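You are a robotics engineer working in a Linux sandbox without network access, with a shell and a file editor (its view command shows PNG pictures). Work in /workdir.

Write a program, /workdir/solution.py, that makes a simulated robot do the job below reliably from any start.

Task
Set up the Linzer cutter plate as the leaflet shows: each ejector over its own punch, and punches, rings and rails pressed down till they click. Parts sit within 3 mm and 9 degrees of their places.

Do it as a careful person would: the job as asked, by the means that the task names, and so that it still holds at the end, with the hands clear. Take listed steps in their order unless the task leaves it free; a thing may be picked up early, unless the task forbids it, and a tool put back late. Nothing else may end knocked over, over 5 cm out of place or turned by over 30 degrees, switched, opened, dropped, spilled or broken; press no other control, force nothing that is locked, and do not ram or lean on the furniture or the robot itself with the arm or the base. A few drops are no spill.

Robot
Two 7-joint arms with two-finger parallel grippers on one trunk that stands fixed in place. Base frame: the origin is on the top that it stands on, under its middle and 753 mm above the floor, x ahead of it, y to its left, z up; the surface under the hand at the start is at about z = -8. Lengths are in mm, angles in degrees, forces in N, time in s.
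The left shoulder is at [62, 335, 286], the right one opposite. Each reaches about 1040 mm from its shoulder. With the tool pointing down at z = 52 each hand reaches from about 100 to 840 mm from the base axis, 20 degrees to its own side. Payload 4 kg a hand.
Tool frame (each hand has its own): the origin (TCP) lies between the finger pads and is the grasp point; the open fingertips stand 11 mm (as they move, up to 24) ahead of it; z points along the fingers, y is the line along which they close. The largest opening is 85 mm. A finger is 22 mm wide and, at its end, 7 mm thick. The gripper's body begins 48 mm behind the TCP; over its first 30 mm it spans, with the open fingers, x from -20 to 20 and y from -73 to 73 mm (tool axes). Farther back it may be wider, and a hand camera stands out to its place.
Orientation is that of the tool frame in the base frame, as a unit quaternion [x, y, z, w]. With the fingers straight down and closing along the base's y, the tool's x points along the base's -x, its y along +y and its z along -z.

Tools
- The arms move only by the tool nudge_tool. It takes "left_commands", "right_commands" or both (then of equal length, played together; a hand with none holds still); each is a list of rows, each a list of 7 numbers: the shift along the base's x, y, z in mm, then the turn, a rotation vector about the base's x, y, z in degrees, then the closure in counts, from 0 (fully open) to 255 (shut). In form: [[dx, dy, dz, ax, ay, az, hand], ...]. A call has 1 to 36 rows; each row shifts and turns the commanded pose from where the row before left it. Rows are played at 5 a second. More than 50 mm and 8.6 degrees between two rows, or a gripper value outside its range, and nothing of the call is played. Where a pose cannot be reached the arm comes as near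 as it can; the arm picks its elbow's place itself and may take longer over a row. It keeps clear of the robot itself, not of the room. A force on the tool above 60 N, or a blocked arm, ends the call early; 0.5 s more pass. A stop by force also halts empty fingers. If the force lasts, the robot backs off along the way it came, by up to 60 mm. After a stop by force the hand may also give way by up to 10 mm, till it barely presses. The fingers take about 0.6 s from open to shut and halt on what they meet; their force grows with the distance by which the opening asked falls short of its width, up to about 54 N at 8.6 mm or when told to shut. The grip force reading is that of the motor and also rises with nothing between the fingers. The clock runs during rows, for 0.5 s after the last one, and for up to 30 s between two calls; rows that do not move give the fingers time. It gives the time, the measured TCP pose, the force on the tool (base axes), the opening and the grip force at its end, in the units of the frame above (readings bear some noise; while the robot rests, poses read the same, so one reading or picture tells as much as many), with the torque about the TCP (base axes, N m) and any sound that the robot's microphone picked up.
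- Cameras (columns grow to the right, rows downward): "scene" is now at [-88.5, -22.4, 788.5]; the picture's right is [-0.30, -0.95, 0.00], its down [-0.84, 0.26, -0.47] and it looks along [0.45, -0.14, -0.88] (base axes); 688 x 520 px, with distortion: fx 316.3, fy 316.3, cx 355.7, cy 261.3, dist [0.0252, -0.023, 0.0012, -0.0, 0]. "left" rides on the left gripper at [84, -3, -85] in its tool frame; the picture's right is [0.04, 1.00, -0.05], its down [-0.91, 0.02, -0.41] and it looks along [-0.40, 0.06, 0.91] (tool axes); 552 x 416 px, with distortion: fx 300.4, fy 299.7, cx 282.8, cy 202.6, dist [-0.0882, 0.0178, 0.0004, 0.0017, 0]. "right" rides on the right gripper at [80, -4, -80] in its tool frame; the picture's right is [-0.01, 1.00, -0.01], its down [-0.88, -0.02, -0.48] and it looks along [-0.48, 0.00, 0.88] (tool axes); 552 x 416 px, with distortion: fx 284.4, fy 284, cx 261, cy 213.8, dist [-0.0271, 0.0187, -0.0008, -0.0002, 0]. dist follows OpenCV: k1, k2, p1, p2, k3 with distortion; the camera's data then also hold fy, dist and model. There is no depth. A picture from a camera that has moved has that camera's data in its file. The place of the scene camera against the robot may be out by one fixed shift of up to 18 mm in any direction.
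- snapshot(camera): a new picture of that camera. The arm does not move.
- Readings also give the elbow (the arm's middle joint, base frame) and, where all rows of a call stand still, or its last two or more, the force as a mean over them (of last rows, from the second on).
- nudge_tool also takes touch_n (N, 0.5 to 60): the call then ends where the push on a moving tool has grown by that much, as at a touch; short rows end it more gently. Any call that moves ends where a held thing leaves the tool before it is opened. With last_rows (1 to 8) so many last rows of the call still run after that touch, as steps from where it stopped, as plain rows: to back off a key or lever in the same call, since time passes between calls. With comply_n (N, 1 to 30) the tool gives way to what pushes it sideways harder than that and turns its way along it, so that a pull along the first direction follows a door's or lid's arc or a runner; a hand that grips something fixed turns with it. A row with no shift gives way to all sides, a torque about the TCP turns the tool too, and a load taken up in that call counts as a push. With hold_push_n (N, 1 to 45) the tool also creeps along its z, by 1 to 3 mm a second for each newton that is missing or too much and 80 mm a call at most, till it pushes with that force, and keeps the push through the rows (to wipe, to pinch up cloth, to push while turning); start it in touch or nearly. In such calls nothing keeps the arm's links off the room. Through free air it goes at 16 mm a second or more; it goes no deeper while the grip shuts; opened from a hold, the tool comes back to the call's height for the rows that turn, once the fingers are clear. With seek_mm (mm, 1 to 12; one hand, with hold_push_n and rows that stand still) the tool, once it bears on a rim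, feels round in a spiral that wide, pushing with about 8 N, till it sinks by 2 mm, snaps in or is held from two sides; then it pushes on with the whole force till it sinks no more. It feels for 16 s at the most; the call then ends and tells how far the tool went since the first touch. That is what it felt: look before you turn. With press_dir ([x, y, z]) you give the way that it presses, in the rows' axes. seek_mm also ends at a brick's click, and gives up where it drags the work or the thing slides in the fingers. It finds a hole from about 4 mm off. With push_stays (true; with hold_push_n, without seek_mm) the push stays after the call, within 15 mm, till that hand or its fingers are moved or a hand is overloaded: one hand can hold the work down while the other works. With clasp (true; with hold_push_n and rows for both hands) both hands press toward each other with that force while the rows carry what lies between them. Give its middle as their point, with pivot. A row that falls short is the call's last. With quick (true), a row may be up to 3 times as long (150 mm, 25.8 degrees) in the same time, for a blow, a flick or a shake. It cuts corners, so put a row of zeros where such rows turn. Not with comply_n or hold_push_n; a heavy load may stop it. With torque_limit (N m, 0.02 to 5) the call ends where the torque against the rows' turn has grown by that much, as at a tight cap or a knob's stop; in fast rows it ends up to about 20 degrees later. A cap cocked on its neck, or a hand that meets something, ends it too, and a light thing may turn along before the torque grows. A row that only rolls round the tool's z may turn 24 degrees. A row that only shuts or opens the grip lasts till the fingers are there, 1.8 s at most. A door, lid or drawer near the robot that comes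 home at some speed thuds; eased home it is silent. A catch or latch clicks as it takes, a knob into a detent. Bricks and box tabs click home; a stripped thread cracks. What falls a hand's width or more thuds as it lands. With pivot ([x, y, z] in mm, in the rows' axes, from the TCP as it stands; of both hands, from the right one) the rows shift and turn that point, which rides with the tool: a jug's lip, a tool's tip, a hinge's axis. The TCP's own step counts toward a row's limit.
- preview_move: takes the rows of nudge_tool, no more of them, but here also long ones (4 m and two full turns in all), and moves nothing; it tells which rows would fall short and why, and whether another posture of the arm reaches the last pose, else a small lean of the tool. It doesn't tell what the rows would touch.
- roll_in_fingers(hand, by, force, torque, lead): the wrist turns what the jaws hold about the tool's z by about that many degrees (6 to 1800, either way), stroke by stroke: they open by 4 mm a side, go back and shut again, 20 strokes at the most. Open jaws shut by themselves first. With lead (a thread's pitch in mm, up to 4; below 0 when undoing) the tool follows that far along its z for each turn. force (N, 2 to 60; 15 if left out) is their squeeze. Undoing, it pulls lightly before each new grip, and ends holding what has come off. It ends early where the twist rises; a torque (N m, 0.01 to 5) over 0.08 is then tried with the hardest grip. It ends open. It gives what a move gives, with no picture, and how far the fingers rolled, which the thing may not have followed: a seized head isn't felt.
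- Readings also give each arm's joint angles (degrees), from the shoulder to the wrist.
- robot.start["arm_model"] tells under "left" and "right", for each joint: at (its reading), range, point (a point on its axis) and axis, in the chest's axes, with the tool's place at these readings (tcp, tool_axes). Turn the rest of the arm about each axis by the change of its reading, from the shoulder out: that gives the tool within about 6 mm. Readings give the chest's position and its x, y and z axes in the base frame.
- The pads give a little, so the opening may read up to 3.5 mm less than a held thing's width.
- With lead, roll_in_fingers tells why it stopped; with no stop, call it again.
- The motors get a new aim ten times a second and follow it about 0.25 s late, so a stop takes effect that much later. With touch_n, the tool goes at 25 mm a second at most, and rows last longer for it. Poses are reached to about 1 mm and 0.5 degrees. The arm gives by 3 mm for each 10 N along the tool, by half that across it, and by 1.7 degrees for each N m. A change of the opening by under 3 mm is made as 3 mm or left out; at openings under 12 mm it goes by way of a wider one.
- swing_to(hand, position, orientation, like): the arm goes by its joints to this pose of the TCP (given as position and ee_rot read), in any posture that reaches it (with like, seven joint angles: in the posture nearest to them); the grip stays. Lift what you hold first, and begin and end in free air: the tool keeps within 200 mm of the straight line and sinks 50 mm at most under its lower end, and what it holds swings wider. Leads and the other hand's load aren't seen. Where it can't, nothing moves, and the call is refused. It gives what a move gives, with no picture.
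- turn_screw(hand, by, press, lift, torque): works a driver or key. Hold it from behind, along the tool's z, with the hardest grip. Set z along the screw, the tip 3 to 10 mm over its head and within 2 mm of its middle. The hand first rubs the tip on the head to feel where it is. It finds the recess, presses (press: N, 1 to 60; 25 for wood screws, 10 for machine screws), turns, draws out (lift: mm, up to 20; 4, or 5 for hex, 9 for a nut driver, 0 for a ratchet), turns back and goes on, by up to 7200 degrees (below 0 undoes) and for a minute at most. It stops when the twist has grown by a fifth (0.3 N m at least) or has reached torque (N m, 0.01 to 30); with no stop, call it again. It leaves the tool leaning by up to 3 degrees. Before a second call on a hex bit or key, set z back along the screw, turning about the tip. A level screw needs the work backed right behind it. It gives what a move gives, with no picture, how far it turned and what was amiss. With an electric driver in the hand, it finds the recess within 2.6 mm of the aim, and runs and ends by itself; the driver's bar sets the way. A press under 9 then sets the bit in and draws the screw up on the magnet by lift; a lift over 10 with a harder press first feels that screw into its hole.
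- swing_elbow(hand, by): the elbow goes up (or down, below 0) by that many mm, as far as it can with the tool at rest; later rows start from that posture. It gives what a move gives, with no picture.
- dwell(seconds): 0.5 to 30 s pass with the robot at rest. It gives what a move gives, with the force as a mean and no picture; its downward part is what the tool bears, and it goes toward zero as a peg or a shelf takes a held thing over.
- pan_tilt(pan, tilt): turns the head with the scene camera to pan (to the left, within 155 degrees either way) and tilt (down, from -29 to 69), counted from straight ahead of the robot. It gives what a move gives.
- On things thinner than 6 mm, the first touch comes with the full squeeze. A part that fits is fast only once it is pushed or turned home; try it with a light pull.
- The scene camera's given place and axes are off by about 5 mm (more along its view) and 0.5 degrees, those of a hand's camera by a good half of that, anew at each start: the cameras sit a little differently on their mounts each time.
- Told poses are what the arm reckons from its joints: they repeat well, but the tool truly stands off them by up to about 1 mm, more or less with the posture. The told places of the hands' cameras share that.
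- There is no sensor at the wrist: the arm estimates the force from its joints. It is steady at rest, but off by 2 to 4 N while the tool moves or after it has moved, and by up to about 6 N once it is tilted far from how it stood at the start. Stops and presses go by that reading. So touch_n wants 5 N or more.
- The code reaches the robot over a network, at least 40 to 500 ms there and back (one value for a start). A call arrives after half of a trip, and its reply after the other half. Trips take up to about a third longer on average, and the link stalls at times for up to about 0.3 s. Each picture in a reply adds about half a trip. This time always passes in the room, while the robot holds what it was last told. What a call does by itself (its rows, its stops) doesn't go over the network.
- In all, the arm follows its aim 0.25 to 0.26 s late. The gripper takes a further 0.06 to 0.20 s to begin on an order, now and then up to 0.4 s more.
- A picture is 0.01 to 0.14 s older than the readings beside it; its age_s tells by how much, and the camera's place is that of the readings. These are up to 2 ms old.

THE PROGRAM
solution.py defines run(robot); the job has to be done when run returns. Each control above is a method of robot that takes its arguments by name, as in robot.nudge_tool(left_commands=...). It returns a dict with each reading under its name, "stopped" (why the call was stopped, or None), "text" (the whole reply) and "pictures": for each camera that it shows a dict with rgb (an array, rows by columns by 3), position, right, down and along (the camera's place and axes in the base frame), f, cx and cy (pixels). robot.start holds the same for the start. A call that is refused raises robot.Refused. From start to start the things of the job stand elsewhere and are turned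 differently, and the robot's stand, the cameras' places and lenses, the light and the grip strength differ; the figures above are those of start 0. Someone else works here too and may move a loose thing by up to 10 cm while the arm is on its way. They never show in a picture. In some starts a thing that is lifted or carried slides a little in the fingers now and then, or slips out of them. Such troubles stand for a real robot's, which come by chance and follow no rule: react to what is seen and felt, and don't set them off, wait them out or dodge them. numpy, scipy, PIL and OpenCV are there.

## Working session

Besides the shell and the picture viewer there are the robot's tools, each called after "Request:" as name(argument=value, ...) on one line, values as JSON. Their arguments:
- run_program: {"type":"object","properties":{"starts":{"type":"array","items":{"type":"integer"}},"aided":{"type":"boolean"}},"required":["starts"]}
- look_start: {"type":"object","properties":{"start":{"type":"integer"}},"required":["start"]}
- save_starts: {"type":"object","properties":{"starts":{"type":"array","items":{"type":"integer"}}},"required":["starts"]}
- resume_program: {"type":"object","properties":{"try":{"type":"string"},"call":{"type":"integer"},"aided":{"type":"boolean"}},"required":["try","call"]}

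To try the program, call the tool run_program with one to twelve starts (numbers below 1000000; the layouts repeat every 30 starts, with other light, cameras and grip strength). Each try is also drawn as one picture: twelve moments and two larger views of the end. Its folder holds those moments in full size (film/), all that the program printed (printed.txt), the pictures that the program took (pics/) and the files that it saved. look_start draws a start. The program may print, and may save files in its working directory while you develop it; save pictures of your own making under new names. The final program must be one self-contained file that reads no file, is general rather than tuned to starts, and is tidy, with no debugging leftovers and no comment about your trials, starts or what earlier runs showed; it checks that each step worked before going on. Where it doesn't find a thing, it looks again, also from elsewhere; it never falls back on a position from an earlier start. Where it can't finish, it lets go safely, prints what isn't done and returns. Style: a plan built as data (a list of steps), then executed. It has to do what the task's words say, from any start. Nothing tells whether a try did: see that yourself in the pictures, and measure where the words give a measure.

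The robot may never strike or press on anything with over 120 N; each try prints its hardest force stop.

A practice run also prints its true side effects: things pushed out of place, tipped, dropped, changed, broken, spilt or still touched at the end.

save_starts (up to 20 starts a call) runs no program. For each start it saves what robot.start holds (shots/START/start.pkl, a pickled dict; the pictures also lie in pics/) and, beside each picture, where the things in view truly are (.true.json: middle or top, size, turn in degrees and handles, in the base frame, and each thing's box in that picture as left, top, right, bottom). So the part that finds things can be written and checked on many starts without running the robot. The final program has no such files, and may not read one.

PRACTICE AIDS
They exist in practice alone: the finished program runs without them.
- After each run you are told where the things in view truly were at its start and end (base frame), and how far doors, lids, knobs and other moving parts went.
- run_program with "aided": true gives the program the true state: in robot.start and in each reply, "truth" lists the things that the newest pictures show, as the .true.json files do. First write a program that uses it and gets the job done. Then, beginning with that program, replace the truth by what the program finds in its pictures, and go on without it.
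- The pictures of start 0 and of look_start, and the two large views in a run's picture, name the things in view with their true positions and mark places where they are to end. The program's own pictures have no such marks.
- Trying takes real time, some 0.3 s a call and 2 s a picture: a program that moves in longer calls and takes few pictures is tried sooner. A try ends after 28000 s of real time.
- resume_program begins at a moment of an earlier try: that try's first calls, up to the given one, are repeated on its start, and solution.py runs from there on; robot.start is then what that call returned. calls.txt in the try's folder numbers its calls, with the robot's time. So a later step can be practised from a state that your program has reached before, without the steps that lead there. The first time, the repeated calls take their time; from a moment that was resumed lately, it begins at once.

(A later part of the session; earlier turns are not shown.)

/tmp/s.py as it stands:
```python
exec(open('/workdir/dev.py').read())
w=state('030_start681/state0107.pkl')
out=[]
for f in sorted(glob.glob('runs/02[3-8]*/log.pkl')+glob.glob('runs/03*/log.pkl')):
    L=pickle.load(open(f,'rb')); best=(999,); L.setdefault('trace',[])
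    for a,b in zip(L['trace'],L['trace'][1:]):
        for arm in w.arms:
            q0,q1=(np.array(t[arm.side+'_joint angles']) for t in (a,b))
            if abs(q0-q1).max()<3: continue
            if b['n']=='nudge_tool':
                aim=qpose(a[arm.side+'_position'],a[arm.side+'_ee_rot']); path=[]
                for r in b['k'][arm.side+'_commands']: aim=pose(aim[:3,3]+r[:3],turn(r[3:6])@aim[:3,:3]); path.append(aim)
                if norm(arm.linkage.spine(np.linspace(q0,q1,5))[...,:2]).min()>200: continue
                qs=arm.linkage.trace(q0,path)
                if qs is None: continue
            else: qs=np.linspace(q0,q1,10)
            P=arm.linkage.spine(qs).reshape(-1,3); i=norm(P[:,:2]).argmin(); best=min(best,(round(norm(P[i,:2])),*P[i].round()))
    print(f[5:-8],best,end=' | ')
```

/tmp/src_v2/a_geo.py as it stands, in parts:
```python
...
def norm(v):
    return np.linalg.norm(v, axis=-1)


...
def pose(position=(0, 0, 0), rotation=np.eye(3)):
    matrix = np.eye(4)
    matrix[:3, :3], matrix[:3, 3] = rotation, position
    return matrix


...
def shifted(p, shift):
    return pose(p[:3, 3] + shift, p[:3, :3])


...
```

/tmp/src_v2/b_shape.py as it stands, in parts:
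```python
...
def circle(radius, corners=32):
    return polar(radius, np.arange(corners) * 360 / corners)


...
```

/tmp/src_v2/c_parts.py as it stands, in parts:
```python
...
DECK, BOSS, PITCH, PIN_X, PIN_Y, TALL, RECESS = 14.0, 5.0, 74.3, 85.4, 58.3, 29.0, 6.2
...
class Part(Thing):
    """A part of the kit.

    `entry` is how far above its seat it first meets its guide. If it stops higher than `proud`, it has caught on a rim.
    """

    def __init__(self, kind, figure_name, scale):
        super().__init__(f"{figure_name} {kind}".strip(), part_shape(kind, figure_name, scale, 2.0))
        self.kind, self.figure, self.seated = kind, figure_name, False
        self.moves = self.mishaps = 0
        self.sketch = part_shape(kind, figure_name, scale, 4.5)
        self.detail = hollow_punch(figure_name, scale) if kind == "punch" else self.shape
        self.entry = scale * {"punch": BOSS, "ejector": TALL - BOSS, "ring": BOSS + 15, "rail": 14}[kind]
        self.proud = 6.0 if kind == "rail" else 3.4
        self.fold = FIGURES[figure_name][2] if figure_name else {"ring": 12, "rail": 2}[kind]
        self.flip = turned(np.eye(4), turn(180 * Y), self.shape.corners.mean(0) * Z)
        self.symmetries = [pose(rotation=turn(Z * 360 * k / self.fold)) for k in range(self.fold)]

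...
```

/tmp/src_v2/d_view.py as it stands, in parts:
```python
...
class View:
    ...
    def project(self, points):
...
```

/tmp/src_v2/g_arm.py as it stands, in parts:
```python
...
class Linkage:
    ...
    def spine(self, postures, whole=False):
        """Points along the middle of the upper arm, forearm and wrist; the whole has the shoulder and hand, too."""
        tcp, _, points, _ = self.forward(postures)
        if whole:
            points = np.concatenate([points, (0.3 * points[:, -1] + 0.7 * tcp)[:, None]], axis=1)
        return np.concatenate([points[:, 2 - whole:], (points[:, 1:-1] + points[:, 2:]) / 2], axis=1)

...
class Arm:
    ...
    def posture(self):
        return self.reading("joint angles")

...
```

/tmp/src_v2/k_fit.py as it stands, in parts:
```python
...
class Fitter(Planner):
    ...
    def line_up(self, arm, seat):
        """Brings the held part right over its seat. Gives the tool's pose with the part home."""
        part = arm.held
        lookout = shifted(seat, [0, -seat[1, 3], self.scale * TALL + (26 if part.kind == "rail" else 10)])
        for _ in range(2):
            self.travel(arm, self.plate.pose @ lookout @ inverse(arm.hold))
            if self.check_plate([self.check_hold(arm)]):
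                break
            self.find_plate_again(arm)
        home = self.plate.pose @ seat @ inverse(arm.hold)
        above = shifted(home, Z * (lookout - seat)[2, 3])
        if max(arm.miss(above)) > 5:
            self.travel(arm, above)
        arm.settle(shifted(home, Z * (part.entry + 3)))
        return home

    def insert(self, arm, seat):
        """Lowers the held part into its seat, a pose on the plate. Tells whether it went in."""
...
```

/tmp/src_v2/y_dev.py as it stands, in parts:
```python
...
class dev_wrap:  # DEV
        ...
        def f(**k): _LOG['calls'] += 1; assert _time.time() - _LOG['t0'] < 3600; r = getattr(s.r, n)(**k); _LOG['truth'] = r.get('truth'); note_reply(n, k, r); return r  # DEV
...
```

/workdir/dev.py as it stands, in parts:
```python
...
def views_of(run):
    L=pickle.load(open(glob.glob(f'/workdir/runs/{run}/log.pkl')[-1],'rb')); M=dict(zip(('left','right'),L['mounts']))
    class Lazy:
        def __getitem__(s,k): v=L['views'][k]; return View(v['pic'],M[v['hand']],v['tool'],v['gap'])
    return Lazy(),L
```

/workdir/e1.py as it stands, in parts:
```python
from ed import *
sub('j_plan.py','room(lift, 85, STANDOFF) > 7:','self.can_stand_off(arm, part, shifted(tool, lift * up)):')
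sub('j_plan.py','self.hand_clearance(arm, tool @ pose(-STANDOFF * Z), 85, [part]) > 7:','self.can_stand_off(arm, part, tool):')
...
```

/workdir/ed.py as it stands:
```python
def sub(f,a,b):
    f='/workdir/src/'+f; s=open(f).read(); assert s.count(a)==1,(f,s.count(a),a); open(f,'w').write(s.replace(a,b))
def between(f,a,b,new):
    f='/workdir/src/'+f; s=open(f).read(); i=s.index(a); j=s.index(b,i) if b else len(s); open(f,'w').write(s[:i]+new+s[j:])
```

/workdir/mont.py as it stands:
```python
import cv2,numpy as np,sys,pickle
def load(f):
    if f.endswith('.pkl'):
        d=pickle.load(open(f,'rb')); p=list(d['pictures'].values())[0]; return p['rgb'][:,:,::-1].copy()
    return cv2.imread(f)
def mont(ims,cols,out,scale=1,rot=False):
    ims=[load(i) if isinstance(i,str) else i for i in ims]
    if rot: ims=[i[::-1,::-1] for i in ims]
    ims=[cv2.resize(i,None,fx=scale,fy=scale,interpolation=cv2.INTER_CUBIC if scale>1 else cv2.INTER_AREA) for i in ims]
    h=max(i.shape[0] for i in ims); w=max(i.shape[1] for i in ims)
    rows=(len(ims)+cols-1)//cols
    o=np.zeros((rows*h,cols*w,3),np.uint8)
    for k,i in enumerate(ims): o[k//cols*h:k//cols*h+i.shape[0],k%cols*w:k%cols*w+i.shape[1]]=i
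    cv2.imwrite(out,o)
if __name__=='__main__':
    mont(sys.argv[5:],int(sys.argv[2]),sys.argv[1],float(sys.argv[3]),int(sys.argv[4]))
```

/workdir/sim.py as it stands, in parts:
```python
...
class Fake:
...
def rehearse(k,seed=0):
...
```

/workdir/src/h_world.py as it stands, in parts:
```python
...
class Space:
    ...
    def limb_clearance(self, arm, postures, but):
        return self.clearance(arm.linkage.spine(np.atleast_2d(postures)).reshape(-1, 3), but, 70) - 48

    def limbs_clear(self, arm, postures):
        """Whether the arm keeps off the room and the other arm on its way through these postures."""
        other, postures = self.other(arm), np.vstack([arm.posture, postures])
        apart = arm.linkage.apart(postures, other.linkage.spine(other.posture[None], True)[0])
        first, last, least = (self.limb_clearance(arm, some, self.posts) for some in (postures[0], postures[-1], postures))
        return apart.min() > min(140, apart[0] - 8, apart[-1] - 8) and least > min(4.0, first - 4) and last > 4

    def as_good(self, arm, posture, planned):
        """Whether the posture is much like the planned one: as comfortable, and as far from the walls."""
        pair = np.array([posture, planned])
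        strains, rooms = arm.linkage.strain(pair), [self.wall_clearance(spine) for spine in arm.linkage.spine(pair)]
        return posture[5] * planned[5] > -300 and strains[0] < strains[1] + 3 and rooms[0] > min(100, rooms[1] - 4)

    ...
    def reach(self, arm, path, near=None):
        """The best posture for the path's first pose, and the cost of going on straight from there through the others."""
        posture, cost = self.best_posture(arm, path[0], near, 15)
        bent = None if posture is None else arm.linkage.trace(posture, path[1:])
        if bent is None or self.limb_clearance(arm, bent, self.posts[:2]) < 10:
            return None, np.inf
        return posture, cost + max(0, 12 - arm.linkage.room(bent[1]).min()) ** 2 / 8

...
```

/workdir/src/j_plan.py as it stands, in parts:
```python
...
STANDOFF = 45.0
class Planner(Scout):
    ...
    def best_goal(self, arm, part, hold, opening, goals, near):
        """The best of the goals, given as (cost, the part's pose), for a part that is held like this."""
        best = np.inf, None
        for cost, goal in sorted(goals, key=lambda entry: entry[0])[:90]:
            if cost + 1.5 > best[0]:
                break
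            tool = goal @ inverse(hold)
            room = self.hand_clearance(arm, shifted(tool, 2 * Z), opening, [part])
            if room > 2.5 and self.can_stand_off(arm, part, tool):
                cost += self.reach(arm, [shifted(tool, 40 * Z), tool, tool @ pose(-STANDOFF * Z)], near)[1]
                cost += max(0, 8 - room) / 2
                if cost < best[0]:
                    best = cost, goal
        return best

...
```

View /workdir/runs/029_start681/film/00_0s.png

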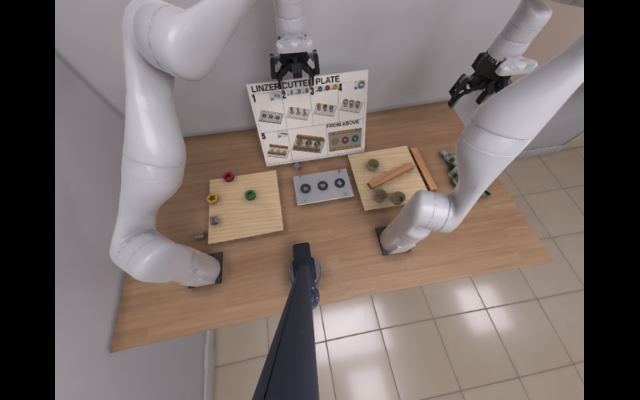

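```bash
cd /workdir && sed -i "s/L.setdefault('trace',\[\])/L['trace']=[t for t in L.get('trace',[]) if 'left_joint angles' in t]/; s/02\[3-8\]/02[4-8]/" /tmp/s.py; python3 /tmp/s.py; cat > /tmp/s3.py <<'E'
__name__='x'
exec(open('/workdir/sim.py').read())
old=Fake.limb
def limb(s,h,q):
    old(s,h,q)
    P=s.lk[h].spine(np.atleast_2d(q)).reshape(-1,3); i=norm(P[:,:2]).argmin()
    if norm(P[i,:2])<45: print(h,i,P[i].round(),np.atleast_2d(q)[0].round(),[f.name for f in __import__('traceback').extract_stack()[-9:-2]],file=sys.stderr)
Fake.limb=limb
for k in sys.argv[1:]: rehearse(int(k))
E
echo; python3 /tmp/s3.py 19 & python3 /tmp/s3.py 20; wait
```

```text
028_start370 (119, 109.0, -47.0, 416.0) | 028_start587 (108, 104.0, 30.0, 507.0) | 030_start681 (104, 102.0, -16.0, 521.0) | 031_start618 (94, 89.0, 30.0, 580.0) | 031_start805 (122, 116.0, -37.0, 582.0) | 031_start867 (93, 89.0, 28.0, 577.0) | 031_start899 (93, 86.0, 36.0, 586.0) | 
19 done 11 30s rows 2074 swings 22 detours 0 short 0 lee [41. 41.] limb 10 r put_down mast -114 carries 16 {}
20 done 11 31s rows 2413 swings 17 detours 1 short 0 lee [45. 49.] limb 0 r let_go mast -105 carries 18 {}right 1 [ 14. -42. 590.] [100.  43.  38.  98. -38.  47.  -4.] ['inspect', 'watch', 'travel', 'go', 'move', 'play', 'nudge_tool']
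right 1 [  9. -41. 587.] [101.  44.  40.  98. -40.  47. -10.] ['inspect', 'watch', 'travel', 'go', 'move', 'play', 'nudge_tool']
right 1 [  4. -39. 585.] [102.  44.  42.  98. -42.  48. -16.] ['inspect', 'watch', 'travel', 'go', 'move', 'play', 'nudge_tool']
right 1 [ -1. -37. 582.] [103.  45.  43.  98. -44.  48. -22.] ['inspect', 'watch', 'travel', 'go', 'move', 'play', 'nudge_tool']
right 1 [ -5. -35. 579.] [104.  45.  45.  99. -46.  49. -29.] ['inspect', 'watch', 'travel', 'go', 'move', 'play', 'nudge_tool']
right 1 [-10. -34. 576.] [105.  46.  46.  99. -48.  49. -35.] ['inspect', 'watch', 'travel', 'go', 'move', 'play', 'nudge_tool']
right 1 [-14. -32. 573.] [105.  46.  48.  99. -50.  50. -41.] ['inspect', 'watch', 'travel', 'go', 'move', 'play', 'nudge_tool']
right 1 [-18. -30. 570.] [106.  47.  50.  99. -52.  50. -48.] ['inspect', 'watch', 'travel', 'go', 'move', 'play', 'nudge_tool']
right 1 [-22. -28. 567.] [107.  47.  51.  99. -53.  51. -54.] ['inspect', 'watch', 'travel', 'go', 'move', 'play', 'nudge_tool']
right 1 [-26. -26. 564.] [107.  48.  52.  99. -55.  52. -61.] ['inspect', 'watch', 'travel', 'go', 'move', 'play', 'nudge_tool']
right 1 [-30. -24. 561.] [108.  49.  54.  99. -57.  52. -67.] ['inspect', 'watch', 'travel', 'go', 'move', 'play', 'nudge_tool']
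right 1 [-34. -22. 558.] [108.  49.  55.  99. -58.  53. -74.] ['inspect', 'watch', 'travel', 'go', 'move', 'play', 'nudge_tool']
right 1 [-37. -21. 554.] [109.  50.  56. 100. -60.  54. -81.] ['inspect', 'watch', 'travel', 'go', 'move', 'play', 'nudge_tool']
right 1 [-40. -19. 551.] [109.  50.  57. 100. -61.  54. -88.] ['inspect', 'watch', 'travel', 'go', 'move', 'play', 'nudge_tool']
right 7 [ 31.  32. 493.] [110.  51.  59. 100. -63.  55. -94.] ['inspect', 'watch', 'travel', 'go', 'move', 'play', 'nudge_tool']
right 7 [ 29.  33. 491.] [ 110.   51.   60.  100.  -64.   55. -101.] ['inspect', 'watch', 'travel', 'go', 'move', 'play', 'nudge_tool']
right 7 [ 28.  34. 489.] [ 110.   52.   61.  100.  -66.   56. -108.] ['inspect', 'watch', 'travel', 'go', 'move', 'play', 'nudge_tool']
right 7 [ 28.  34. 489.] [ 110.   52.   61.  100.  -66.   56. -108.] ['inspect', 'watch', 'travel', 'go', 'move', 'play', 'nudge_tool']
right 7 [ 28.  34. 489.] [ 110.   52.   61.  100.  -66.   56. -108.] ['advance', 'approach', 'travel', 'go', 'move', 'play', 'nudge_tool']
right 31 [ -4. -15. 557.] [ 110.   52.   61.  100.  -66.   56. -108.] ['rehearse', 'fit_part', 'advance', 'approach', 'travel', 'go', 'swing']
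right 1 [ 27. -34. 583.] [ 98.  45.  38.  91. -38.  53. -64.] ['inspect', 'watch', 'travel', 'go', 'move', 'play', 'nudge_tool']
right 1 [ 24. -31. 580.] [ 98.  45.  39.  91. -40.  54. -70.] ['inspect', 'watch', 'travel', 'go', 'move', 'play', 'nudge_tool']
right 1 [ 20. -28. 576.] [ 99.  46.  41.  90. -42.  54. -76.] ['inspect', 'watch', 'travel', 'go', 'move', 'play', 'nudge_tool']
right 1 [ 17. -24. 571.] [ 99.  47.  42.  89. -44.  55. -83.] ['inspect', 'watch', 'travel', 'go', 'move', 'play', 'nudge_tool']
right 1 [ 14. -20. 566.] [100.  48.  43.  89. -46.  55. -89.] ['inspect', 'watch', 'travel', 'go', 'move', 'play', 'nudge_tool']
right 1 [ 12. -15. 561.] [100.  49.  45.  88. -48.  55. -96.] ['inspect', 'watch', 'travel', 'go', 'move', 'play', 'nudge_tool']
right 1 [ 10. -11. 555.] [ 100.   50.   46.   86.  -50.   56. -102.] ['inspect', 'watch', 'travel', 'go', 'move', 'play', 'nudge_tool']
right 1 [  8.  -6. 549.] [ 100.   51.   47.   85.  -52.   56. -109.] ['inspect', 'watch', 'travel', 'go', 'move', 'play', 'nudge_tool']
right 1 [  7.  -1. 543.] [ 100.   52.   48.   84.  -54.   57. -116.] ['inspect', 'watch', 'travel', 'go', 'move', 'play', 'nudge_tool']
right 1 [  7.  -1. 543.] [ 100.   52.   48.   84.  -54.   57. -116.] ['inspect', 'watch', 'travel', 'go', 'move', 'play', 'nudge_tool']
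right 1 [  7.  -1. 543.] [ 100.   52.   48.   84.  -54.   57. -116.] ['advance', 'approach', 'travel', 'go', 'move', 'play', 'nudge_tool']
right 1 [ 19.   2. 541.] [  98.   52.   46.   82.  -52.   59. -110.] ['advance', 'approach', 'travel', 'go', 'move', 'play', 'nudge_tool']
right 1 [ 29.   5. 539.] [  96.   52.   45.   80.  -50.   61. -103.] ['advance', 'approach', 'travel', 'go', 'move', 'play', 'nudge_tool']
right 1 [ 39.   6. 538.] [ 95.  53.  43.  78. -48.  63. -96.] ['advance', 'approach', 'travel', 'go', 'move', 'play', 'nudge_tool']
```

```bash
cd /workdir && cat > /tmp/s.py <<'E'
exec(open('/workdir/dev.py').read())
line=np.array([[50-0.22*z,0,z] for z in range(0,760,50)])
cands=[]
for run in ('031_start618','031_start805','031_start899','031_start867','030_start681'):
    vs,L=views_of(run)
    for k,v in enumerate(L['views']):
        p=v['pic']; d=line-p['position']; z=d@p['along']; u=d@p['right']/z; w_=d@p['down']/z
        ok=(z>50)&(abs(u)<0.85)&(abs(w_)<0.65)
        if ok.any(): cands.append((ok.sum(),abs(p['position'][1])/max(p['position'][0],1),run,k))
cands.sort(reverse=True); print(cands[:8])
ims=[]
for n,_,run,k in cands[:3]:
    vs,L=views_of(run); v=vs[k]; im=v.rgb[:,:,::-1].copy()
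    for q in v.project(line[:n+1]): cv2.circle(im,tuple(map(int,np.clip(q,-999,999).round())),3,(0,0,255),-1)
    ims.append(im); print(v.eye)
cv2.imwrite('v/a.png',np.hstack(ims))
E
python3 /tmp/s.py
```

```text
[(3, 1.0831470719713903, '030_start681', 142), (3, 1.082848186296462, '030_start681', 69), (3, 1.0788770053475936, '030_start681', 118), (3, 1.0783964365256125, '030_start681', 166), (3, 1.0763392857142857, '030_start681', 214), (3, 1.073959255978742, '030_start681', 190), (3, 0.7243015287295731, '031_start618', 21), (3, 0.4644819094525478, '031_start805', 35)]
[226.06 243.91 290.98]
[225.65 243.41 290.27]
[226.76 243.7  289.75]
```

View /workdir/v/a.png

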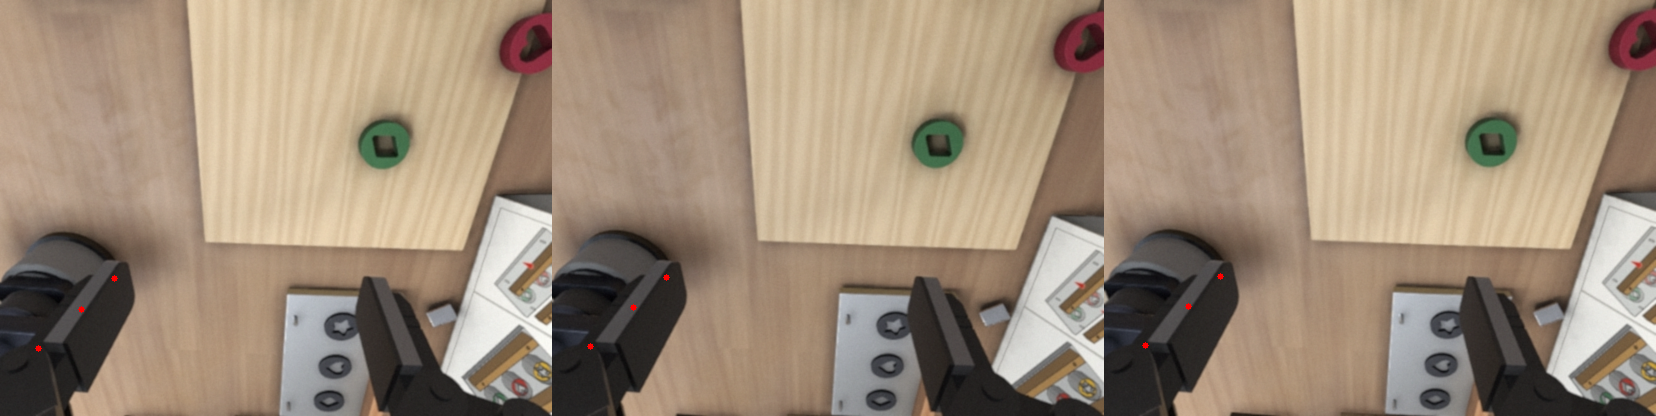

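```bash
cd /workdir && cat > /tmp/e.py <<'E'
import sys; sys.path.insert(0,'/workdir')
from ed import *
between('h_world.py','    def limbs_clear(','    def as_good(','''    def limbs_clear(self, arm, postures):
        """Whether the arm keeps off the other arm, the mast and the room on its way through these postures."""
        other, postures = self.other(arm), np.vstack([arm.posture, postures])
        apart = arm.linkage.apart(postures, other.linkage.spine(other.posture[None], True)[0])
        off_mast = norm(arm.linkage.spine(postures)[..., :2]).min(1)
        first, last, least = (self.limb_clearance(arm, some, self.posts) for some in (postures[0], postures[-1], postures))
        return (apart.min() > min(140, apart[0] - 8, apart[-1] - 8) and off_mast.min() > min(90, off_mast[0] - 4)
                and least > min(4.0, first - 4) and last > 4)

''')
E
python3 /tmp/e.py; (for k in $(seq 40 69); do echo $k; done | xargs -P2 -n1 sh -c 'timeout 400 python3 sim.py $0 2>&1 | tail -1' | sort -n | sed 's/short 0 //;s/done 11 //;s/swings/sw/;s/detours/dt/;s/carries/c/' | cut -c1-200) > /tmp/after.txt; cat /tmp/after.txt
```

```text
40 28s rows 1810 sw 4 dt 0 lee [15. 44.] limb 17 l let_go mast -8 c 14 {}
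41 33s rows 2747 sw 40 dt 4 lee [35. 43.] limb 22 l _press mast -24 c 21 {'left arm cannot get there': 1}
42 29s rows 2075 sw 9 dt 1 lee [16. 46.] limb 22 l _press mast 16 c 17 {}
43 36s rows 2600 sw 22 dt 0 lee [43. 44.] limb 16 r put_down mast 2 c 21 {}
44 28s rows 2138 sw 26 dt 1 lee [40. 40.] limb 17 r put_down mast -5 c 18 {}
45 35s rows 2038 sw 32 dt 0 lee [21. 45.] limb 21 l put_down mast 0 c 17 {}
46 32s rows 2221 sw 17 dt 1 lee [26. 44.] limb 17 r put_down mast -29 c 18 {}
47 34s rows 2347 sw 22 dt 0 lee [22. 43.] limb 16 l put_down mast -23 c 19 {}
48 52s rows 2381 sw 36 dt 0 lee [18. 47.] limb 19 l park mast -20 c 20 {}
49 27s rows 2137 sw 17 dt 1 lee [29. 36.] limb 10 r put_down mast -29 c 18 {}
50 25s rows 2123 sw 10 dt 0 lee [41. 43.] limb 21 l approach mast -28 c 17 {}
51 32s rows 1662 sw 29 dt 0 lee [27. 43.] limb 16 r set_gap mast -20 c 15 {}
52 41s rows 2210 sw 13 dt 2 lee [39. 39.] limb 10 l let_go mast 4 c 17 {}
53 34s rows 2254 sw 23 dt 0 lee [23. 40.] limb 22 l _press mast 28 c 18 {}
54 39s rows 2403 sw 27 dt 0 lee [41. 41.] limb 12 r let_go mast -32 c 20 {}
55 32s rows 2340 sw 23 dt 0 lee [14. 41.] limb 17 l put_down mast -23 c 19 {}
56 27s rows 2277 sw 13 dt 2 lee [41. 41.] limb 16 l put_down mast 21 c 19 {}
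57 39s rows 2299 sw 24 dt 2 lee [16. 16.] limb 5 r park mast -18 c 22 {'left hand has no clear way': 1}
58 33s rows 1962 sw 16 dt 0 lee [33. 38.] limb 22 l _press mast -32 c 17 {}
59 40s rows 2339 sw 9 dt 0 lee [42. 42.] limb 10 l put_down mast -24 c 18 {}
60 31s rows 2092 sw 10 dt 1 lee [37. 58.] limb 21 r put_down mast -21 c 16 {}
61 68s rows 2414 sw 21 dt 1 lee [16. 40.] limb 13 r let_go mast -24 c 21 {}
62 40s rows 2319 sw 17 dt 0 lee [40. 43.] limb 21 l let_go mast -6 c 19 {}
63 36s rows 2582 sw 15 dt 1 lee [18. 37.] limb 22 l _press mast -25 c 21 {'left hand has no clear way': 1}
64 46s rows 2344 sw 35 dt 4 lee [15. 28.] limb 14 r let_go mast -10 c 18 {'left hand has no clear way': 1}
65 30s rows 2234 sw 10 dt 0 lee [17. 43.] limb 22 l _press mast -30 c 17 {}
66 32s rows 2177 sw 8 dt 0 lee [34. 44.] limb 12 l watch mast 10 c 17 {}
67 23s rows 1634 sw 16 dt 0 lee [21. 41.] limb 7 l let_go mast -30 c 14 {}
68 27s rows 2094 sw 11 dt 0 lee [35. 43.] limb 18 l put_down mast -9 c 16 {}
69 29s rows 1884 sw 14 dt 0 lee [44. 44.] limb 11 l hand_over mast -23 c 16 {}
```

```bash
cd /workdir && cat > /tmp/e.py <<'E'
import sys; sys.path.insert(0,'/workdir')
from ed import *
sub('j_plan.py','''                cost += self.reach(arm, [shifted(tool, 40 * Z), tool, tool @ pose(-STANDOFF * Z)], near)[1]
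                cost += max(0, 8 - room) / 2''','''                path = [shifted(tool, part.hover * Z), tool, tool @ pose(-STANDOFF * Z)]
                cost += self.reach(arm, path, near)[1] + max(0, 8 - room) / 2''')
sub('k_fit.py','''self.scale * TALL + (26 if part.kind == "rail" else 10)''','''part.hover''')
sub('c_parts.py','''        self.proud = ''','''        self.hover = scale * TALL + (26 if kind == "rail" else 10)
        self.proud = ''')
sub('c_parts.py','''    `entry` is how far above its seat it first meets its guide. If it stops higher than `proud`, it has caught on a rim.
''','''    Heights above its seat: it is lined up at `hover`, and first meets its guide at `entry`.
    If it stops higher than `proud`, it has caught on a rim.
''')
E
python3 /tmp/e.py; cat cfg.json; python3 build.py
```

```text
{}
2128 lines
```

Request:
run_program(starts=[681,1058,1077,1068,1071,1079])

```text
start 681: the program ran to its end; ended at 1787 s after 1088 calls; force stops 0; side effects: none; picture: runs/033_start681/film.png
truly, at the start (base frame, mm): star ejector middle [327.0, 320.0, 10.0], turned -63.0 degrees; heart ejector middle [420.0, 261.0, 10.0], turned 89.0 degrees; diamond ejector middle [321.0, 177.0, 10.0], turned -123.0 degrees; star punch middle [191.0, 360.0, 1.0], turned -2.0 degrees; fluted ring middle [234.0, -332.0, 17.0], turned 153.0 degrees; heart punch middle [232.0, 307.0, 14.0], turned -82.0 degrees; fluted ring middle [215.0, -396.0, 17.0], turned -106.0 degrees; diamond punch middle [435.0, -25.0, 1.0], turned 77.0 degrees; fluted ring middle [380.0, -341.0, 17.0], turned -15.0 degrees; roller rail middle [322.0, -404.0, 11.0], turned -71.0 degrees; roller rail middle [339.0, -548.0, 0.0], turned 2.0 degrees; cutter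 plate leaflet middle [564.0, -110.0, 130.0], turned -88.0 degrees; green towel middle [281.0, -702.0, 17.0], its own corners [[316.0, -660.0, -5.0], [178.0, -747.0, 19.0], [299.0, -643.0, -7.0], [427.0, -674.0, -4.0]], 16% lying open; ring board middle [328.0, -391.0, -3.0], turned -88.0 degrees; cutter plate middle [321.0, -116.0, 5.0], turned -88.0 degrees
truly, at the end (base frame, mm): star ejector middle [316.0, -48.0, 17.0], turned -88.0 degrees; heart ejector middle [319.0, -120.0, 17.0], turned -89.0 degrees; diamond ejector middle [322.0, -192.0, 17.0], turned -87.0 degrees; star punch middle [316.0, -47.0, 19.0], turned 56.0 degrees; fluted ring middle [317.0, -48.0, 19.0], turned 121.0 degrees; heart punch middle [319.0, -119.0, 19.0], turned -89.0 degrees; fluted ring middle [319.0, -119.0, 19.0], turned -119.0 degrees; diamond punch middle [321.0, -191.0, 19.0], turned -87.0 degrees; fluted ring middle [321.0, -191.0, 19.0], turned -28.0 degrees; roller rail middle [375.0, -118.0, 19.0], turned -88.0 degrees; roller rail middle [263.0, -121.0, 19.0], turned -88.0 degrees; green towel middle [281.0, -702.0, 17.0], its own corners [[316.0, -660.0, -5.0], [178.0, -747.0, 19.0], [299.0, -643.0, -7.0], [427.0, -674.0, -4.0]], 16% lying open; punch board middle [291.0, 200.0, -3.0], turned -88.0 degrees; ring board middle [328.0, -391.0, -3.0], turned -88.0 degrees
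Trying again: what seemed the star punch is the heart punch.
Trying again: the right hand has no clear way.
Trying again: the right hand has no clear way.
Trying again: the right hand has no clear way.
Trying again: the diamond punch slipped out.
Trying again: the diamond punch slipped out.
Trying again: the diamond punch slipped out.
Trying again: the ring does not click there.
Trying again: the ring does not click there.
Trying again: the ring is not where it was.
done 11

start 1058: the program ran to its end; ended at 1520 s after 820 calls; force stops 0; side effects: none; picture: runs/033_start1058/film.png
truly, at the start (base frame, mm): star ejector middle [250.0, 150.0, 7.0], turned 59.0 degrees; heart ejector middle [270.0, 1.0, 20.0], turned -75.0 degrees; diamond ejector middle [328.0, -35.0, 20.0], turned 44.0 degrees; star punch middle [184.0, 46.0, 14.0], turned 73.0 degrees; fluted ring middle [252.0, -525.0, 27.0], turned -132.0 degrees; heart punch middle [235.0, -253.0, 11.0], turned -88.0 degrees; fluted ring middle [203.0, -503.0, 27.0], turned -74.0 degrees; diamond punch middle [405.0, -98.0, 23.0], turned -71.0 degrees; roller rail middle [350.0, -581.0, 27.0], turned 102.0 degrees; roller rail middle [454.0, -647.0, 21.0], turned 65.0 degrees; punch board middle [340.0, -10.0, 6.0], turned -91.0 degrees; ring board middle [321.0, -575.0, 6.0], turned -86.0 degrees; cutter plate middle [333.0, -285.0, 13.0], turned -91.0 degrees; cutter plate leaflet middle [590.0, -307.0, 122.0], turned -88.0 degrees
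truly, at the end (base frame, mm): star ejector middle [336.0, -213.0, 26.0], turned -18.0 degrees; heart ejector middle [335.0, -286.0, 26.0], turned -91.0 degrees; diamond ejector middle [334.0, -358.0, 26.0], turned 88.0 degrees; star punch middle [336.0, -213.0, 28.0], turned -19.0 degrees; fluted ring middle [336.0, -213.0, 28.0], turned 148.0 degrees; heart punch middle [334.0, -286.0, 28.0], turned -92.0 degrees; fluted ring middle [335.0, -286.0, 28.0], turned -91.0 degrees; diamond punch middle [333.0, -358.0, 28.0], turned 90.0 degrees; fluted ring middle [333.0, -358.0, 28.0], turned -152.0 degrees; roller rail middle [278.0, -285.0, 28.0], turned -91.0 degrees; roller rail middle [391.0, -287.0, 28.0], turned -91.0 degrees; ring board middle [321.0, -575.0, 6.0], turned -86.0 degrees; green towel middle [265.0, -868.0, 26.0], its own corners [[302.0, -827.0, 3.0], [160.0, -908.0, 27.0], [286.0, -810.0, 1.0], [412.0, -848.0, 5.0]], 16% lying open; punch board middle [340.0, -11.0, 6.0], turned -91.0 degrees
Trying again: the diamond punch slipped out.
Trying again: the ring does not click there.
Trying again: the ring does not click there.
Trying again: the rail slipped out.
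done 11

start 1077: the program ran to its end; ended at 866 s after 604 calls; force stops 0; side effects: none; picture: runs/033_start1077/film.png
truly, at the start (base frame, mm): star ejector middle [467.0, 63.0, 20.0], turned -51.0 degrees; heart ejector middle [351.0, 70.0, 20.0], turned 127.0 degrees; diamond ejector middle [297.0, -96.0, 20.0], turned 42.0 degrees; star punch middle [226.0, -141.0, 14.0], turned -4.0 degrees; fluted ring middle [284.0, -527.0, 26.0], turned -49.0 degrees; heart punch middle [218.0, 67.0, 24.0], turned 99.0 degrees; diamond punch middle [275.0, -38.0, 23.0], turned 105.0 degrees; fluted ring middle [264.0, -677.0, 26.0], turned -177.0 degrees; roller rail middle [381.0, -542.0, 26.0], turned -77.0 degrees; roller rail middle [475.0, -624.0, 21.0], turned 126.0 degrees; punch board middle [339.0, 0.0, 6.0], turned -95.0 degrees; ring board middle [354.0, -554.0, 6.0], turned -91.0 degrees; cutter plate middle [360.0, -279.0, 13.0], turned -91.0 degrees; cutter plate leaflet middle [604.0, -285.0, 138.0], turned -91.0 degrees
truly, at the end (base frame, mm): star ejector middle [363.0, -207.0, 26.0], turned -91.0 degrees; heart ejector middle [361.0, -280.0, 26.0], turned -92.0 degrees; diamond ejector middle [359.0, -352.0, 26.0], turned -91.0 degrees; star punch middle [363.0, -206.0, 28.0], turned -20.0 degrees; fluted ring middle [363.0, -207.0, 28.0], turned -2.0 degrees; heart punch middle [361.0, -280.0, 28.0], turned -91.0 degrees; fluted ring middle [361.0, -280.0, 28.0], turned 179.0 degrees; diamond punch middle [359.0, -352.0, 28.0], turned -92.0 degrees; fluted ring middle [359.0, -352.0, 28.0], turned 119.0 degrees; roller rail middle [304.0, -278.0, 28.0], turned -92.0 degrees; roller rail middle [418.0, -281.0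, 28.0], turned 89.0 degrees; green towel middle [292.0, -862.0, 26.0], its own corners [[328.0, -821.0, 3.0], [186.0, -902.0, 27.0], [313.0, -804.0, 1.0], [438.0, -842.0, 5.0]], 16% lying open; ring board middle [354.0, -554.0, 6.0], turned -91.0 degrees; punch board middle [339.0, 0.0, 6.0], turned -95.0 degrees
Trying again: the ring does not click there.
done 11

start 1068: the program ran to its end; ended at 968 s after 657 calls; force stops 0; side effects: none; picture: runs/033_start1068/film.png
truly, at the start (base frame, mm): star ejector middle [426.0, 188.0, 10.0], turned 82.0 degrees; heart ejector middle [327.0, 46.0, 13.0], turned 98.0 degrees; diamond ejector middle [301.0, -44.0, 13.0], turned -40.0 degrees; star punch middle [218.0, 76.0, 20.0], turned 10.0 degrees; fluted ring middle [307.0, -467.0, 20.0], turned 174.0 degrees; heart punch middle [133.0, -50.0, 5.0], turned -148.0 degrees; fluted ring middle [315.0, -703.0, 8.0], turned 168.0 degrees; diamond punch middle [352.0, 144.0, 16.0], turned 89.0 degrees; fluted ring middle [253.0, -454.0, 20.0], turned -77.0 degrees; roller rail middle [407.0, -519.0, 20.0], turned -118.0 degrees; roller rail middle [508.0, -590.0, 15.0], turned -109.0 degrees; ring board middle [381.0, -520.0, 0.0], turned -85.0 degrees; cutter plate leaflet middle [598.0, -195.0, 132.0], turned -85.0 degrees; green towel middle [353.0, -833.0, 20.0], its own corners [[385.0, -789.0, -3.0], [252.0, -884.0, 21.0], [367.0, -773.0, -5.0], [497.0, -797.0, -1.0]], 16% lying open; punch board middle [312.0, 36.0, 0.0], turned -83.0 degrees; cutter plate middle [358.0, -246.0, 8.0], turned -85.0 degrees
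truly, at the end (base frame, mm): star ejector middle [351.0, -173.0, 20.0], turned -13.0 degrees; heart ejector middle [358.0, -247.0, 20.0], turned -86.0 degrees; diamond ejector middle [364.0, -320.0, 20.0], turned -84.0 degrees; star punch middle [352.0, -172.0, 22.0], turned -84.0 degrees; fluted ring middle [351.0, -172.0, 22.0], turned 125.0 degrees; heart punch middle [357.0, -247.0, 22.0], turned -86.0 degrees; fluted ring middle [358.0, -247.0, 22.0], turned 36.0 degrees; diamond punch middle [364.0, -321.0, 22.0], turned -86.0 degrees; fluted ring middle [364.0, -321.0, 22.0], turned -145.0 degrees; roller rail middle [300.0, -252.0, 22.0], turned -85.0 degrees; roller rail middle [416.0, -242.0, 22.0], turned 95.0 degrees; green towel middle [353.0, -833.0, 20.0], its own corners [[385.0, -789.0, -3.0], [252.0, -884.0, 21.0], [367.0, -773.0, -5.0], [497.0, -797.0, -1.0]], 16% lying open; ring board middle [381.0, -520.0, 0.0], turned -85.0 degrees; punch board middle [312.0, 36.0, 0.0], turned -83.0 degrees
Trying again: the star punch is not where it was.
Trying again: the ring does not click there.
done 11

start 1071: the program ran to its end; ended at 1245 s after 800 calls; force stops 0; side effects: none; picture: runs/033_start1071/film.png
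truly, at the start (base frame, mm): star ejector middle [327.0, 320.0, 10.0], turned -63.0 degrees; heart ejector middle [420.0, 262.0, 10.0], turned 89.0 degrees; diamond ejector middle [321.0, 177.0, 10.0], turned -123.0 degrees; star punch middle [191.0, 364.0, 1.0], turned 0.0 degrees; fluted ring middle [234.0, -332.0, 17.0], turned 153.0 degrees; heart punch middle [232.0, 307.0, 14.0], turned -82.0 degrees; fluted ring middle [215.0, -396.0, 17.0], turned -106.0 degrees; diamond punch middle [435.0, -25.0, 1.0], turned 77.0 degrees; fluted ring middle [380.0, -341.0, 17.0], turned -15.0 degrees; roller rail middle [322.0, -404.0, 11.0], turned -71.0 degrees; roller rail middle [339.0, -541.0, 5.0], turned 1.0 degrees; cutter plate leaflet middle [564.0, -110.0, 130.0], turned -88.0 degrees; green towel middle [281.0, -702.0, 17.0], its own corners [[316.0, -660.0, -5.0], [178.0, -747.0, 19.0], [299.0, -643.0, -7.0], [427.0, -674.0, -4.0]], 16% lying open; ring board middle [328.0, -391.0, -3.0], turned -88.0 degrees; cutter plate middle [321.0, -116.0, 5.0], turned -88.0 degrees
truly, at the end (base frame, mm): star ejector middle [313.0, -48.0, 17.0], turned -87.0 degrees; heart ejector middle [317.0, -120.0, 17.0], turned -88.0 degrees; diamond ejector middle [320.0, -190.0, 17.0], turned -86.0 degrees; star punch middle [313.0, -47.0, 19.0], turned -15.0 degrees; fluted ring middle [313.0, -48.0, 19.0], turned 153.0 degrees; heart punch middle [316.0, -119.0, 19.0], turned -87.0 degrees; fluted ring middle [317.0, -119.0, 19.0], turned -117.0 degrees; diamond punch middle [320.0, -190.0, 19.0], turned -86.0 degrees; fluted ring middle [320.0, -191.0, 19.0], turned -117.0 degrees; roller rail middle [373.0, -117.0, 19.0], turned -87.0 degrees; roller rail middle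 [261.0, -122.0, 19.0], turned 93.0 degrees; green towel middle [281.0, -702.0, 17.0], its own corners [[316.0, -660.0, -5.0], [178.0, -747.0, 19.0], [299.0, -643.0, -7.0], [427.0, -674.0, -4.0]], 16% lying open; punch board middle [291.0, 200.0, -3.0], turned -88.0 degrees; ring board middle [328.0, -391.0, -3.0], turned -88.0 degrees
Trying again: the right hand has no clear way.
Trying again: the right hand has no clear way.
Trying again: the right hand has no clear way.
Trying again: the ring does not click there.
Trying again: the ring does not click there.
done 11

start 1079: the program ran to its end; ended at 1332 s after 998 calls; force stops 1, the hardest at 60 N; side effects: none; picture: runs/033_start1079/film.png
truly, at the start (base frame, mm): star ejector middle [325.0, 35.0, 11.0], turned -120.0 degrees; heart ejector middle [390.0, 113.0, 11.0], turned 151.0 degrees; diamond ejector middle [229.0, 117.0, 11.0], turned -67.0 degrees; star punch middle [196.0, -240.0, 6.0], turned -127.0 degrees; fluted ring middle [261.0, -491.0, 18.0], turned 9.0 degrees; heart punch middle [403.0, -158.0, 3.0], turned -155.0 degrees; diamond punch middle [270.0, 142.0, 14.0], turned 114.0 degrees; fluted ring middle [261.0, -646.0, 18.0], turned 54.0 degrees; roller rail middle [365.0, -579.0, 18.0], turned -104.0 degrees; roller rail middle [480.0, -623.0, 10.0], turned -30.0 degrees; ring board middle [326.0, -581.0, -3.0], turned -94.0 degrees; cutter plate leaflet middle [593.0, -278.0, 119.0], turned -91.0 degrees; cutter plate middle [344.0, -300.0, 5.0], turned -93.0 degrees; punch board middle [325.0, 19.0, -3.0], turned -97.0 degrees
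truly, at the end (base frame, mm): star ejector middle [348.0, -226.0, 18.0], turned -93.0 degrees; heart ejector middle [343.0, -300.0, 18.0], turned -94.0 degrees; diamond ejector middle [338.0, -375.0, 18.0], turned -94.0 degrees; star punch middle [348.0, -226.0, 20.0], turned -166.0 degrees; fluted ring middle [348.0, -225.0, 20.0], turned -3.0 degrees; heart punch middle [343.0, -300.0, 20.0], turned -94.0 degrees; fluted ring middle [343.0, -300.0, 20.0], turned 177.0 degrees; diamond punch middle [339.0, -376.0, 20.0], turned -93.0 degrees; fluted ring middle [339.0, -376.0, 20.0], turned 116.0 degrees; roller rail middle [285.0, -297.0, 20.0], turned -94.0 degrees; roller rail middle [402.0, -304.0, 20.0], turned 86.0 degrees; ring board middle [326.0, -581.0, -3.0], turned -94.0 degrees; green towel middle [256.0, -880.0, 17.0], its own corners [[294.0, -841.0, -5.0], [149.0, -917.0, 18.0], [279.0, -823.0, -7.0], [403.0, -865.0, -4.0]], 16% lying open; punch board middle [325.0, 18.0, -3.0], turned -97.0 degrees
Trying again: the ring does not click there.
Trying again: the ring does not click there.
done 11
```

```bash
cd /workdir && grep -c "leant" runs/033*/log.txt; f=runs/033_start1071/log.txt; n=$(grep -n "no clear way" $f | head -1 | cut -d: -f1); sed -n "$((n-12)),$((n+26))p" $f | cut -c1-330; echo; f=runs/033_start1079/log.txt; grep -n "stopped" $f | grep -v "changed by as much\|left the tool" | cut -c1-300
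```

```text
runs/033_start1058/log.txt:0
runs/033_start1068/log.txt:0
runs/033_start1071/log.txt:0
runs/033_start1077/log.txt:0
runs/033_start1079/log.txt:0
runs/033_start681/log.txt:0
[644 v31] closed heart punch 28.2 expected 27.9 F [1.5 0.8 0.3] 60.3
[650 v31] travel right [204.05 212.06  64.78] 10 [ 67.  49.  -0.  81. -19.  52. 104.] [-20.   6. -37.  -1.  38.  -0. -28.] 1.0
[651 v32] hold heart punch 0.82 78 [ 0.03 -0.    0.12] [ 0.07  0.71 -0.47] gap 28.2
[651 v32] hold heart punch 0.84 81 [-0.62  0.    0.86] [ 0.04  0.9  -0.67] gap 28.2
[651 v32]   so [0.06 0.01 0.  ]
[655 v32]   reply right nudge_tool 6 {'touch_n': 9} 329.9 [203.9, 211.8, 34.5] F [1.6, 0.4, 0.3] gap 28.2 []
[657 v32]   reply right nudge_tool 4 {'touch_n': 7} 331.3 [204.2, 212.0, 29.6] F [0.9, -1.2, 3.6] gap 28.2 []
[663 v32] grip heart punch tilt 90 stand right cost 7.0 w 22.1 open 36.1 z [ 0.19  0.46 -0.86] x [-0.33 -0.8  -0.5 ] goal [200. 214.   2.]
[668 v32] travel right [196.15 207.04  99.82] 14 [ 74.  73.   0.  25.  -3. 113.  -7.] [-2.  0. -9.  0.  8. -0. -3.] 1.0
[669 v33] blocked right [196. 207. 100.] [204. 221. 100.] [ 72.  73.  -9.  25.   4. 113.  -9.] [ 61.  38. -25. 112.  90.  20.  87.] ('limbs', False, 22, 'margin', 14, [25, 15, 2, -26, -26, 11, 20, 28, 31]) ('limbs', False, 22, 'margin', 14, [25, 24, 28, -4, -1, 21, 38, 30, 32])
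[669 v33] detour
[669 v33] blocked right [196. 207. 100.] [ 429. -484.  257.] [ 72.  73.  -9.  25.   4. 113.  -9.] [-20.  12.   0. 103.   4.  60.  -9.] ('limbs', False, 22, 'margin', 14, [25, 40, 40, 32, 13, 13, 26, 40, 40]) ('limbs', False, 22, 'margin', 14, [25, 40, 40, 35, 20, 12, 25, 40, 40])
[669 v33] TROUBLE the right hand has no clear way
[672 v33] grip heart punch tilt 90 stand right cost 10.0 w 22.1 open 36.1 z [ 0.19  0.46 -0.86] x [-0.33 -0.8  -0.5 ] goal [200. 214.   2.]
[675 v33] travel right [196.15 207.04  99.82] 2 [ 74.  73.   0.  25.  -3. 113.  -7.] [-2.  0. -9.  0.  8. -0. -2.] 1.0
[676 v34] blocked right [197. 207. 100.] [204. 221. 100.] [ 72.  73.  -9.  25.   4. 113.  -9.] [ 61.  38. -25. 112.  90.  20.  87.] ('limbs', False, 22, 'margin', 14, [26, 16, 3, -25, -26, 11, 20, 28, 31]) ('limbs', False, 22, 'margin', 14, [26, 25, 29, -3, -1, 22, 38, 30, 32])
[676 v34] detour
[677 v34] blocked right [197. 207. 100.] [ 429. -484.  257.] [ 72.  73.  -9.  25.   4. 113.  -9.] [-20.  12.   0. 103.   4.  60.  -9.] ('limbs', False, 22, 'margin', 14, [26, 40, 40, 31, 12, 13, 26, 40, 40]) ('limbs', False, 22, 'margin', 14, [26, 40, 40, 35, 20, 12, 25, 40, 40])
[677 v34] TROUBLE the right hand has no clear way
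[680 v34] grip heart punch tilt 90 stand right cost 17.0 w 22.1 open 36.1 z [ 0.19  0.46 -0.86] x [-0.33 -0.8  -0.5 ] goal [200. 214.   2.]
[680 v34] blocked right [197. 207. 100.] [204. 221. 100.] [ 72.  73.  -9.  25.   4. 113.  -9.] [ 61.  38. -25. 112.  90.  20.  87.] ('limbs', False, 22, 'margin', 14, [26, 16, 3, -25, -26, 11, 20, 28, 31]) ('limbs', False, 22, 'margin', 14, [26, 25, 29, -3, -1, 22, 38, 30, 32])
[680 v34] detour
[681 v34] blocked right [197. 207. 100.] [ 429. -484.  257.] [ 72.  73.  -9.  25.   4. 113.  -9.] [-20.  12.   0. 103.   4.  60.  -9.] ('limbs', False, 22, 'margin', 14, [26, 40, 40, 31, 12, 13, 26, 40, 40]) ('limbs', False, 22, 'margin', 14, [26, 40, 40, 35, 20, 12, 25, 40, 40])
[681 v34] TROUBLE the right hand has no clear way
[687 v34] travel right [192.57 219.21 174.61] 16 [  73.   38.   -0.   77.   -7.   62. -114.] [ 7. -0. 12.  1. -9.  1.  6.] 1.0
[691 v35] travel right [187.42 159.1  166.01] 17 [75. 29. -0. 96. -0. 47.  0.] [-11.   1. -16.  -0.  12.   1. -10.] 1.0
[691 v36] travel by joints right [253.76 230.14 166.01] 17 [ 64.  30. -16.  95.  12.  48.  -9.] [ 68.  49.   0.  58.  -6.  78. 129.] (array([ 50.,  56., -46.,  57.,  30.,  82., 109.]), True)
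[704 v37] assign heart punch [199. 213.   9.] 0.72 2.8 []
[705 v37] grip heart punch tilt 89 stand left cost 22.2 w 21.3 open 35.3 z [-0.34 -0.62 -0.71] x [ 0.19  0.69 -0.7 ] goal [230.  94.   2.]
[713 v37] travel right [ 183.13 -668.29  211.24] 39 [-34.  16.  46. 111. -14.  58.  16.] [ 19.  13.  35.   1. -19.   8.  22.] 1.0
[716 v37] travel left [204.34 211.59  99.19] 12 [  1.  23.   0. 142. -35.  40. -17.] [14.  1. 18.  0. -6.  5.  8.] 1.0
[721 v38] travel left [194.33 212.89  99.19] 22 [ 73.  24.   0. 138.  26.  44.  16.] [-4.  0. -5. -0.  2.  1. -3.] 1.0
[722 v39] inspect heart punch left {'heart punch': (0.77, 3.33), 'diamond punch': (0.49, 2.38)} moved [0.08 0.16 1.73] [0.87, 0.67]
[722 v39] end heart punch 0.01 0.04904920068004311
[722 v39] end heart punch -0.01 0.12356369143981619
[725 v39] grip heart punch tilt 91 stand left cost 21.4 w 21.3 open 35.3 z [ 0.1   0.51 -0.85] x [-0.39 -0.77 -0.51] goal [ 170. -116.   -8.]
[728 v39] travel left [196.15 178.17  69.45] 3 [ 71.  34.   0. 129.  21.  47.  25.] [-6.  1. -7. -0.  4.  2. -5.] 0.0
[729 v40] standoff 0.78 273 [ 0.09 -0.21 -0.05] [199.52 212.88  10.75]
[732 v40]   reply left nudge_tool 6 {'touch_n': 12} 399.3 [200.6, 200.4, 30.8] F [1.8, 2.1, 0.1] gap 35.5 []

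301:[1038 v68]   reply right nudge_tool 5 {} 667.2 [349.1, -227.4, 49.0] F [1.4, -0.7, 6.1] gap 41.6 ['stopped in row 5 (right hand): the force on the tool passed its limit at 60 N (the readings are from after the']
391:[1259 v73]   reply left nudge_tool 1 {} 820.0 [345.0, -299.5, 58.4] F [-0.7, 0.2, 2.6] gap 0.0 ['stopped in row 1 (left hand): the arm was blocked; the commanded pose is now the measured one']
401:[1280 v73]   reply left nudge_tool 2 {} 836.6 [344.2, -300.1, 58.4] F [0.9, -0.4, 2.1] gap 0.0 ['stopped in row 2 (left hand): the arm was blocked; the commanded pose is now the measured one']
410:[1299 v73]   reply left nudge_tool 2 {} 849.1 [344.2, -299.9, 58.5] F [-0.1, -0.3, 2.0] gap 0.0 ['stopped in row 2 (left hand): the arm was blocked; the commanded pose is now the measured one']
418:[1315 v73]   reply left nudge_tool 2 {} 860.8 [340.2, -375.6, 60.2] F [-1.1, -0.1, 2.6] gap 0.0 ['stopped in row 2 (left hand): the arm was blocked; the commanded pose is now the measured one']
425:[1329 v73]   reply left nudge_tool 2 {} 871.3 [340.4, -375.4, 60.2] F [-0.3, 0.0, 2.1] gap 0.0 ['stopped in row 2 (left hand): the arm was blocked; the commanded pose is now the measured one']
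433:[1347 v73]   reply left nudge_tool 2 {} 886.2 [341.0, -375.9, 60.0] F [-0.3, -1.4, 2.1] gap 0.0 ['stopped in row 2 (left hand): the arm was blocked; the commanded pose is now the measured one']
554:[1606 v87]   reply right nudge_tool 5 {'hold_push_n': 9, 'seek_mm': 2.5} 1122.6 [343.5, -305.0, 41.8] F [1.3, -0.5, 4.5] gap 49.7 ['the right tool went since the first touch: [-0.6, -1.2, 0.4]', 'stopped in row 5 (right hand): it sank and bears again, or is held from two sides; the commanded pos
```

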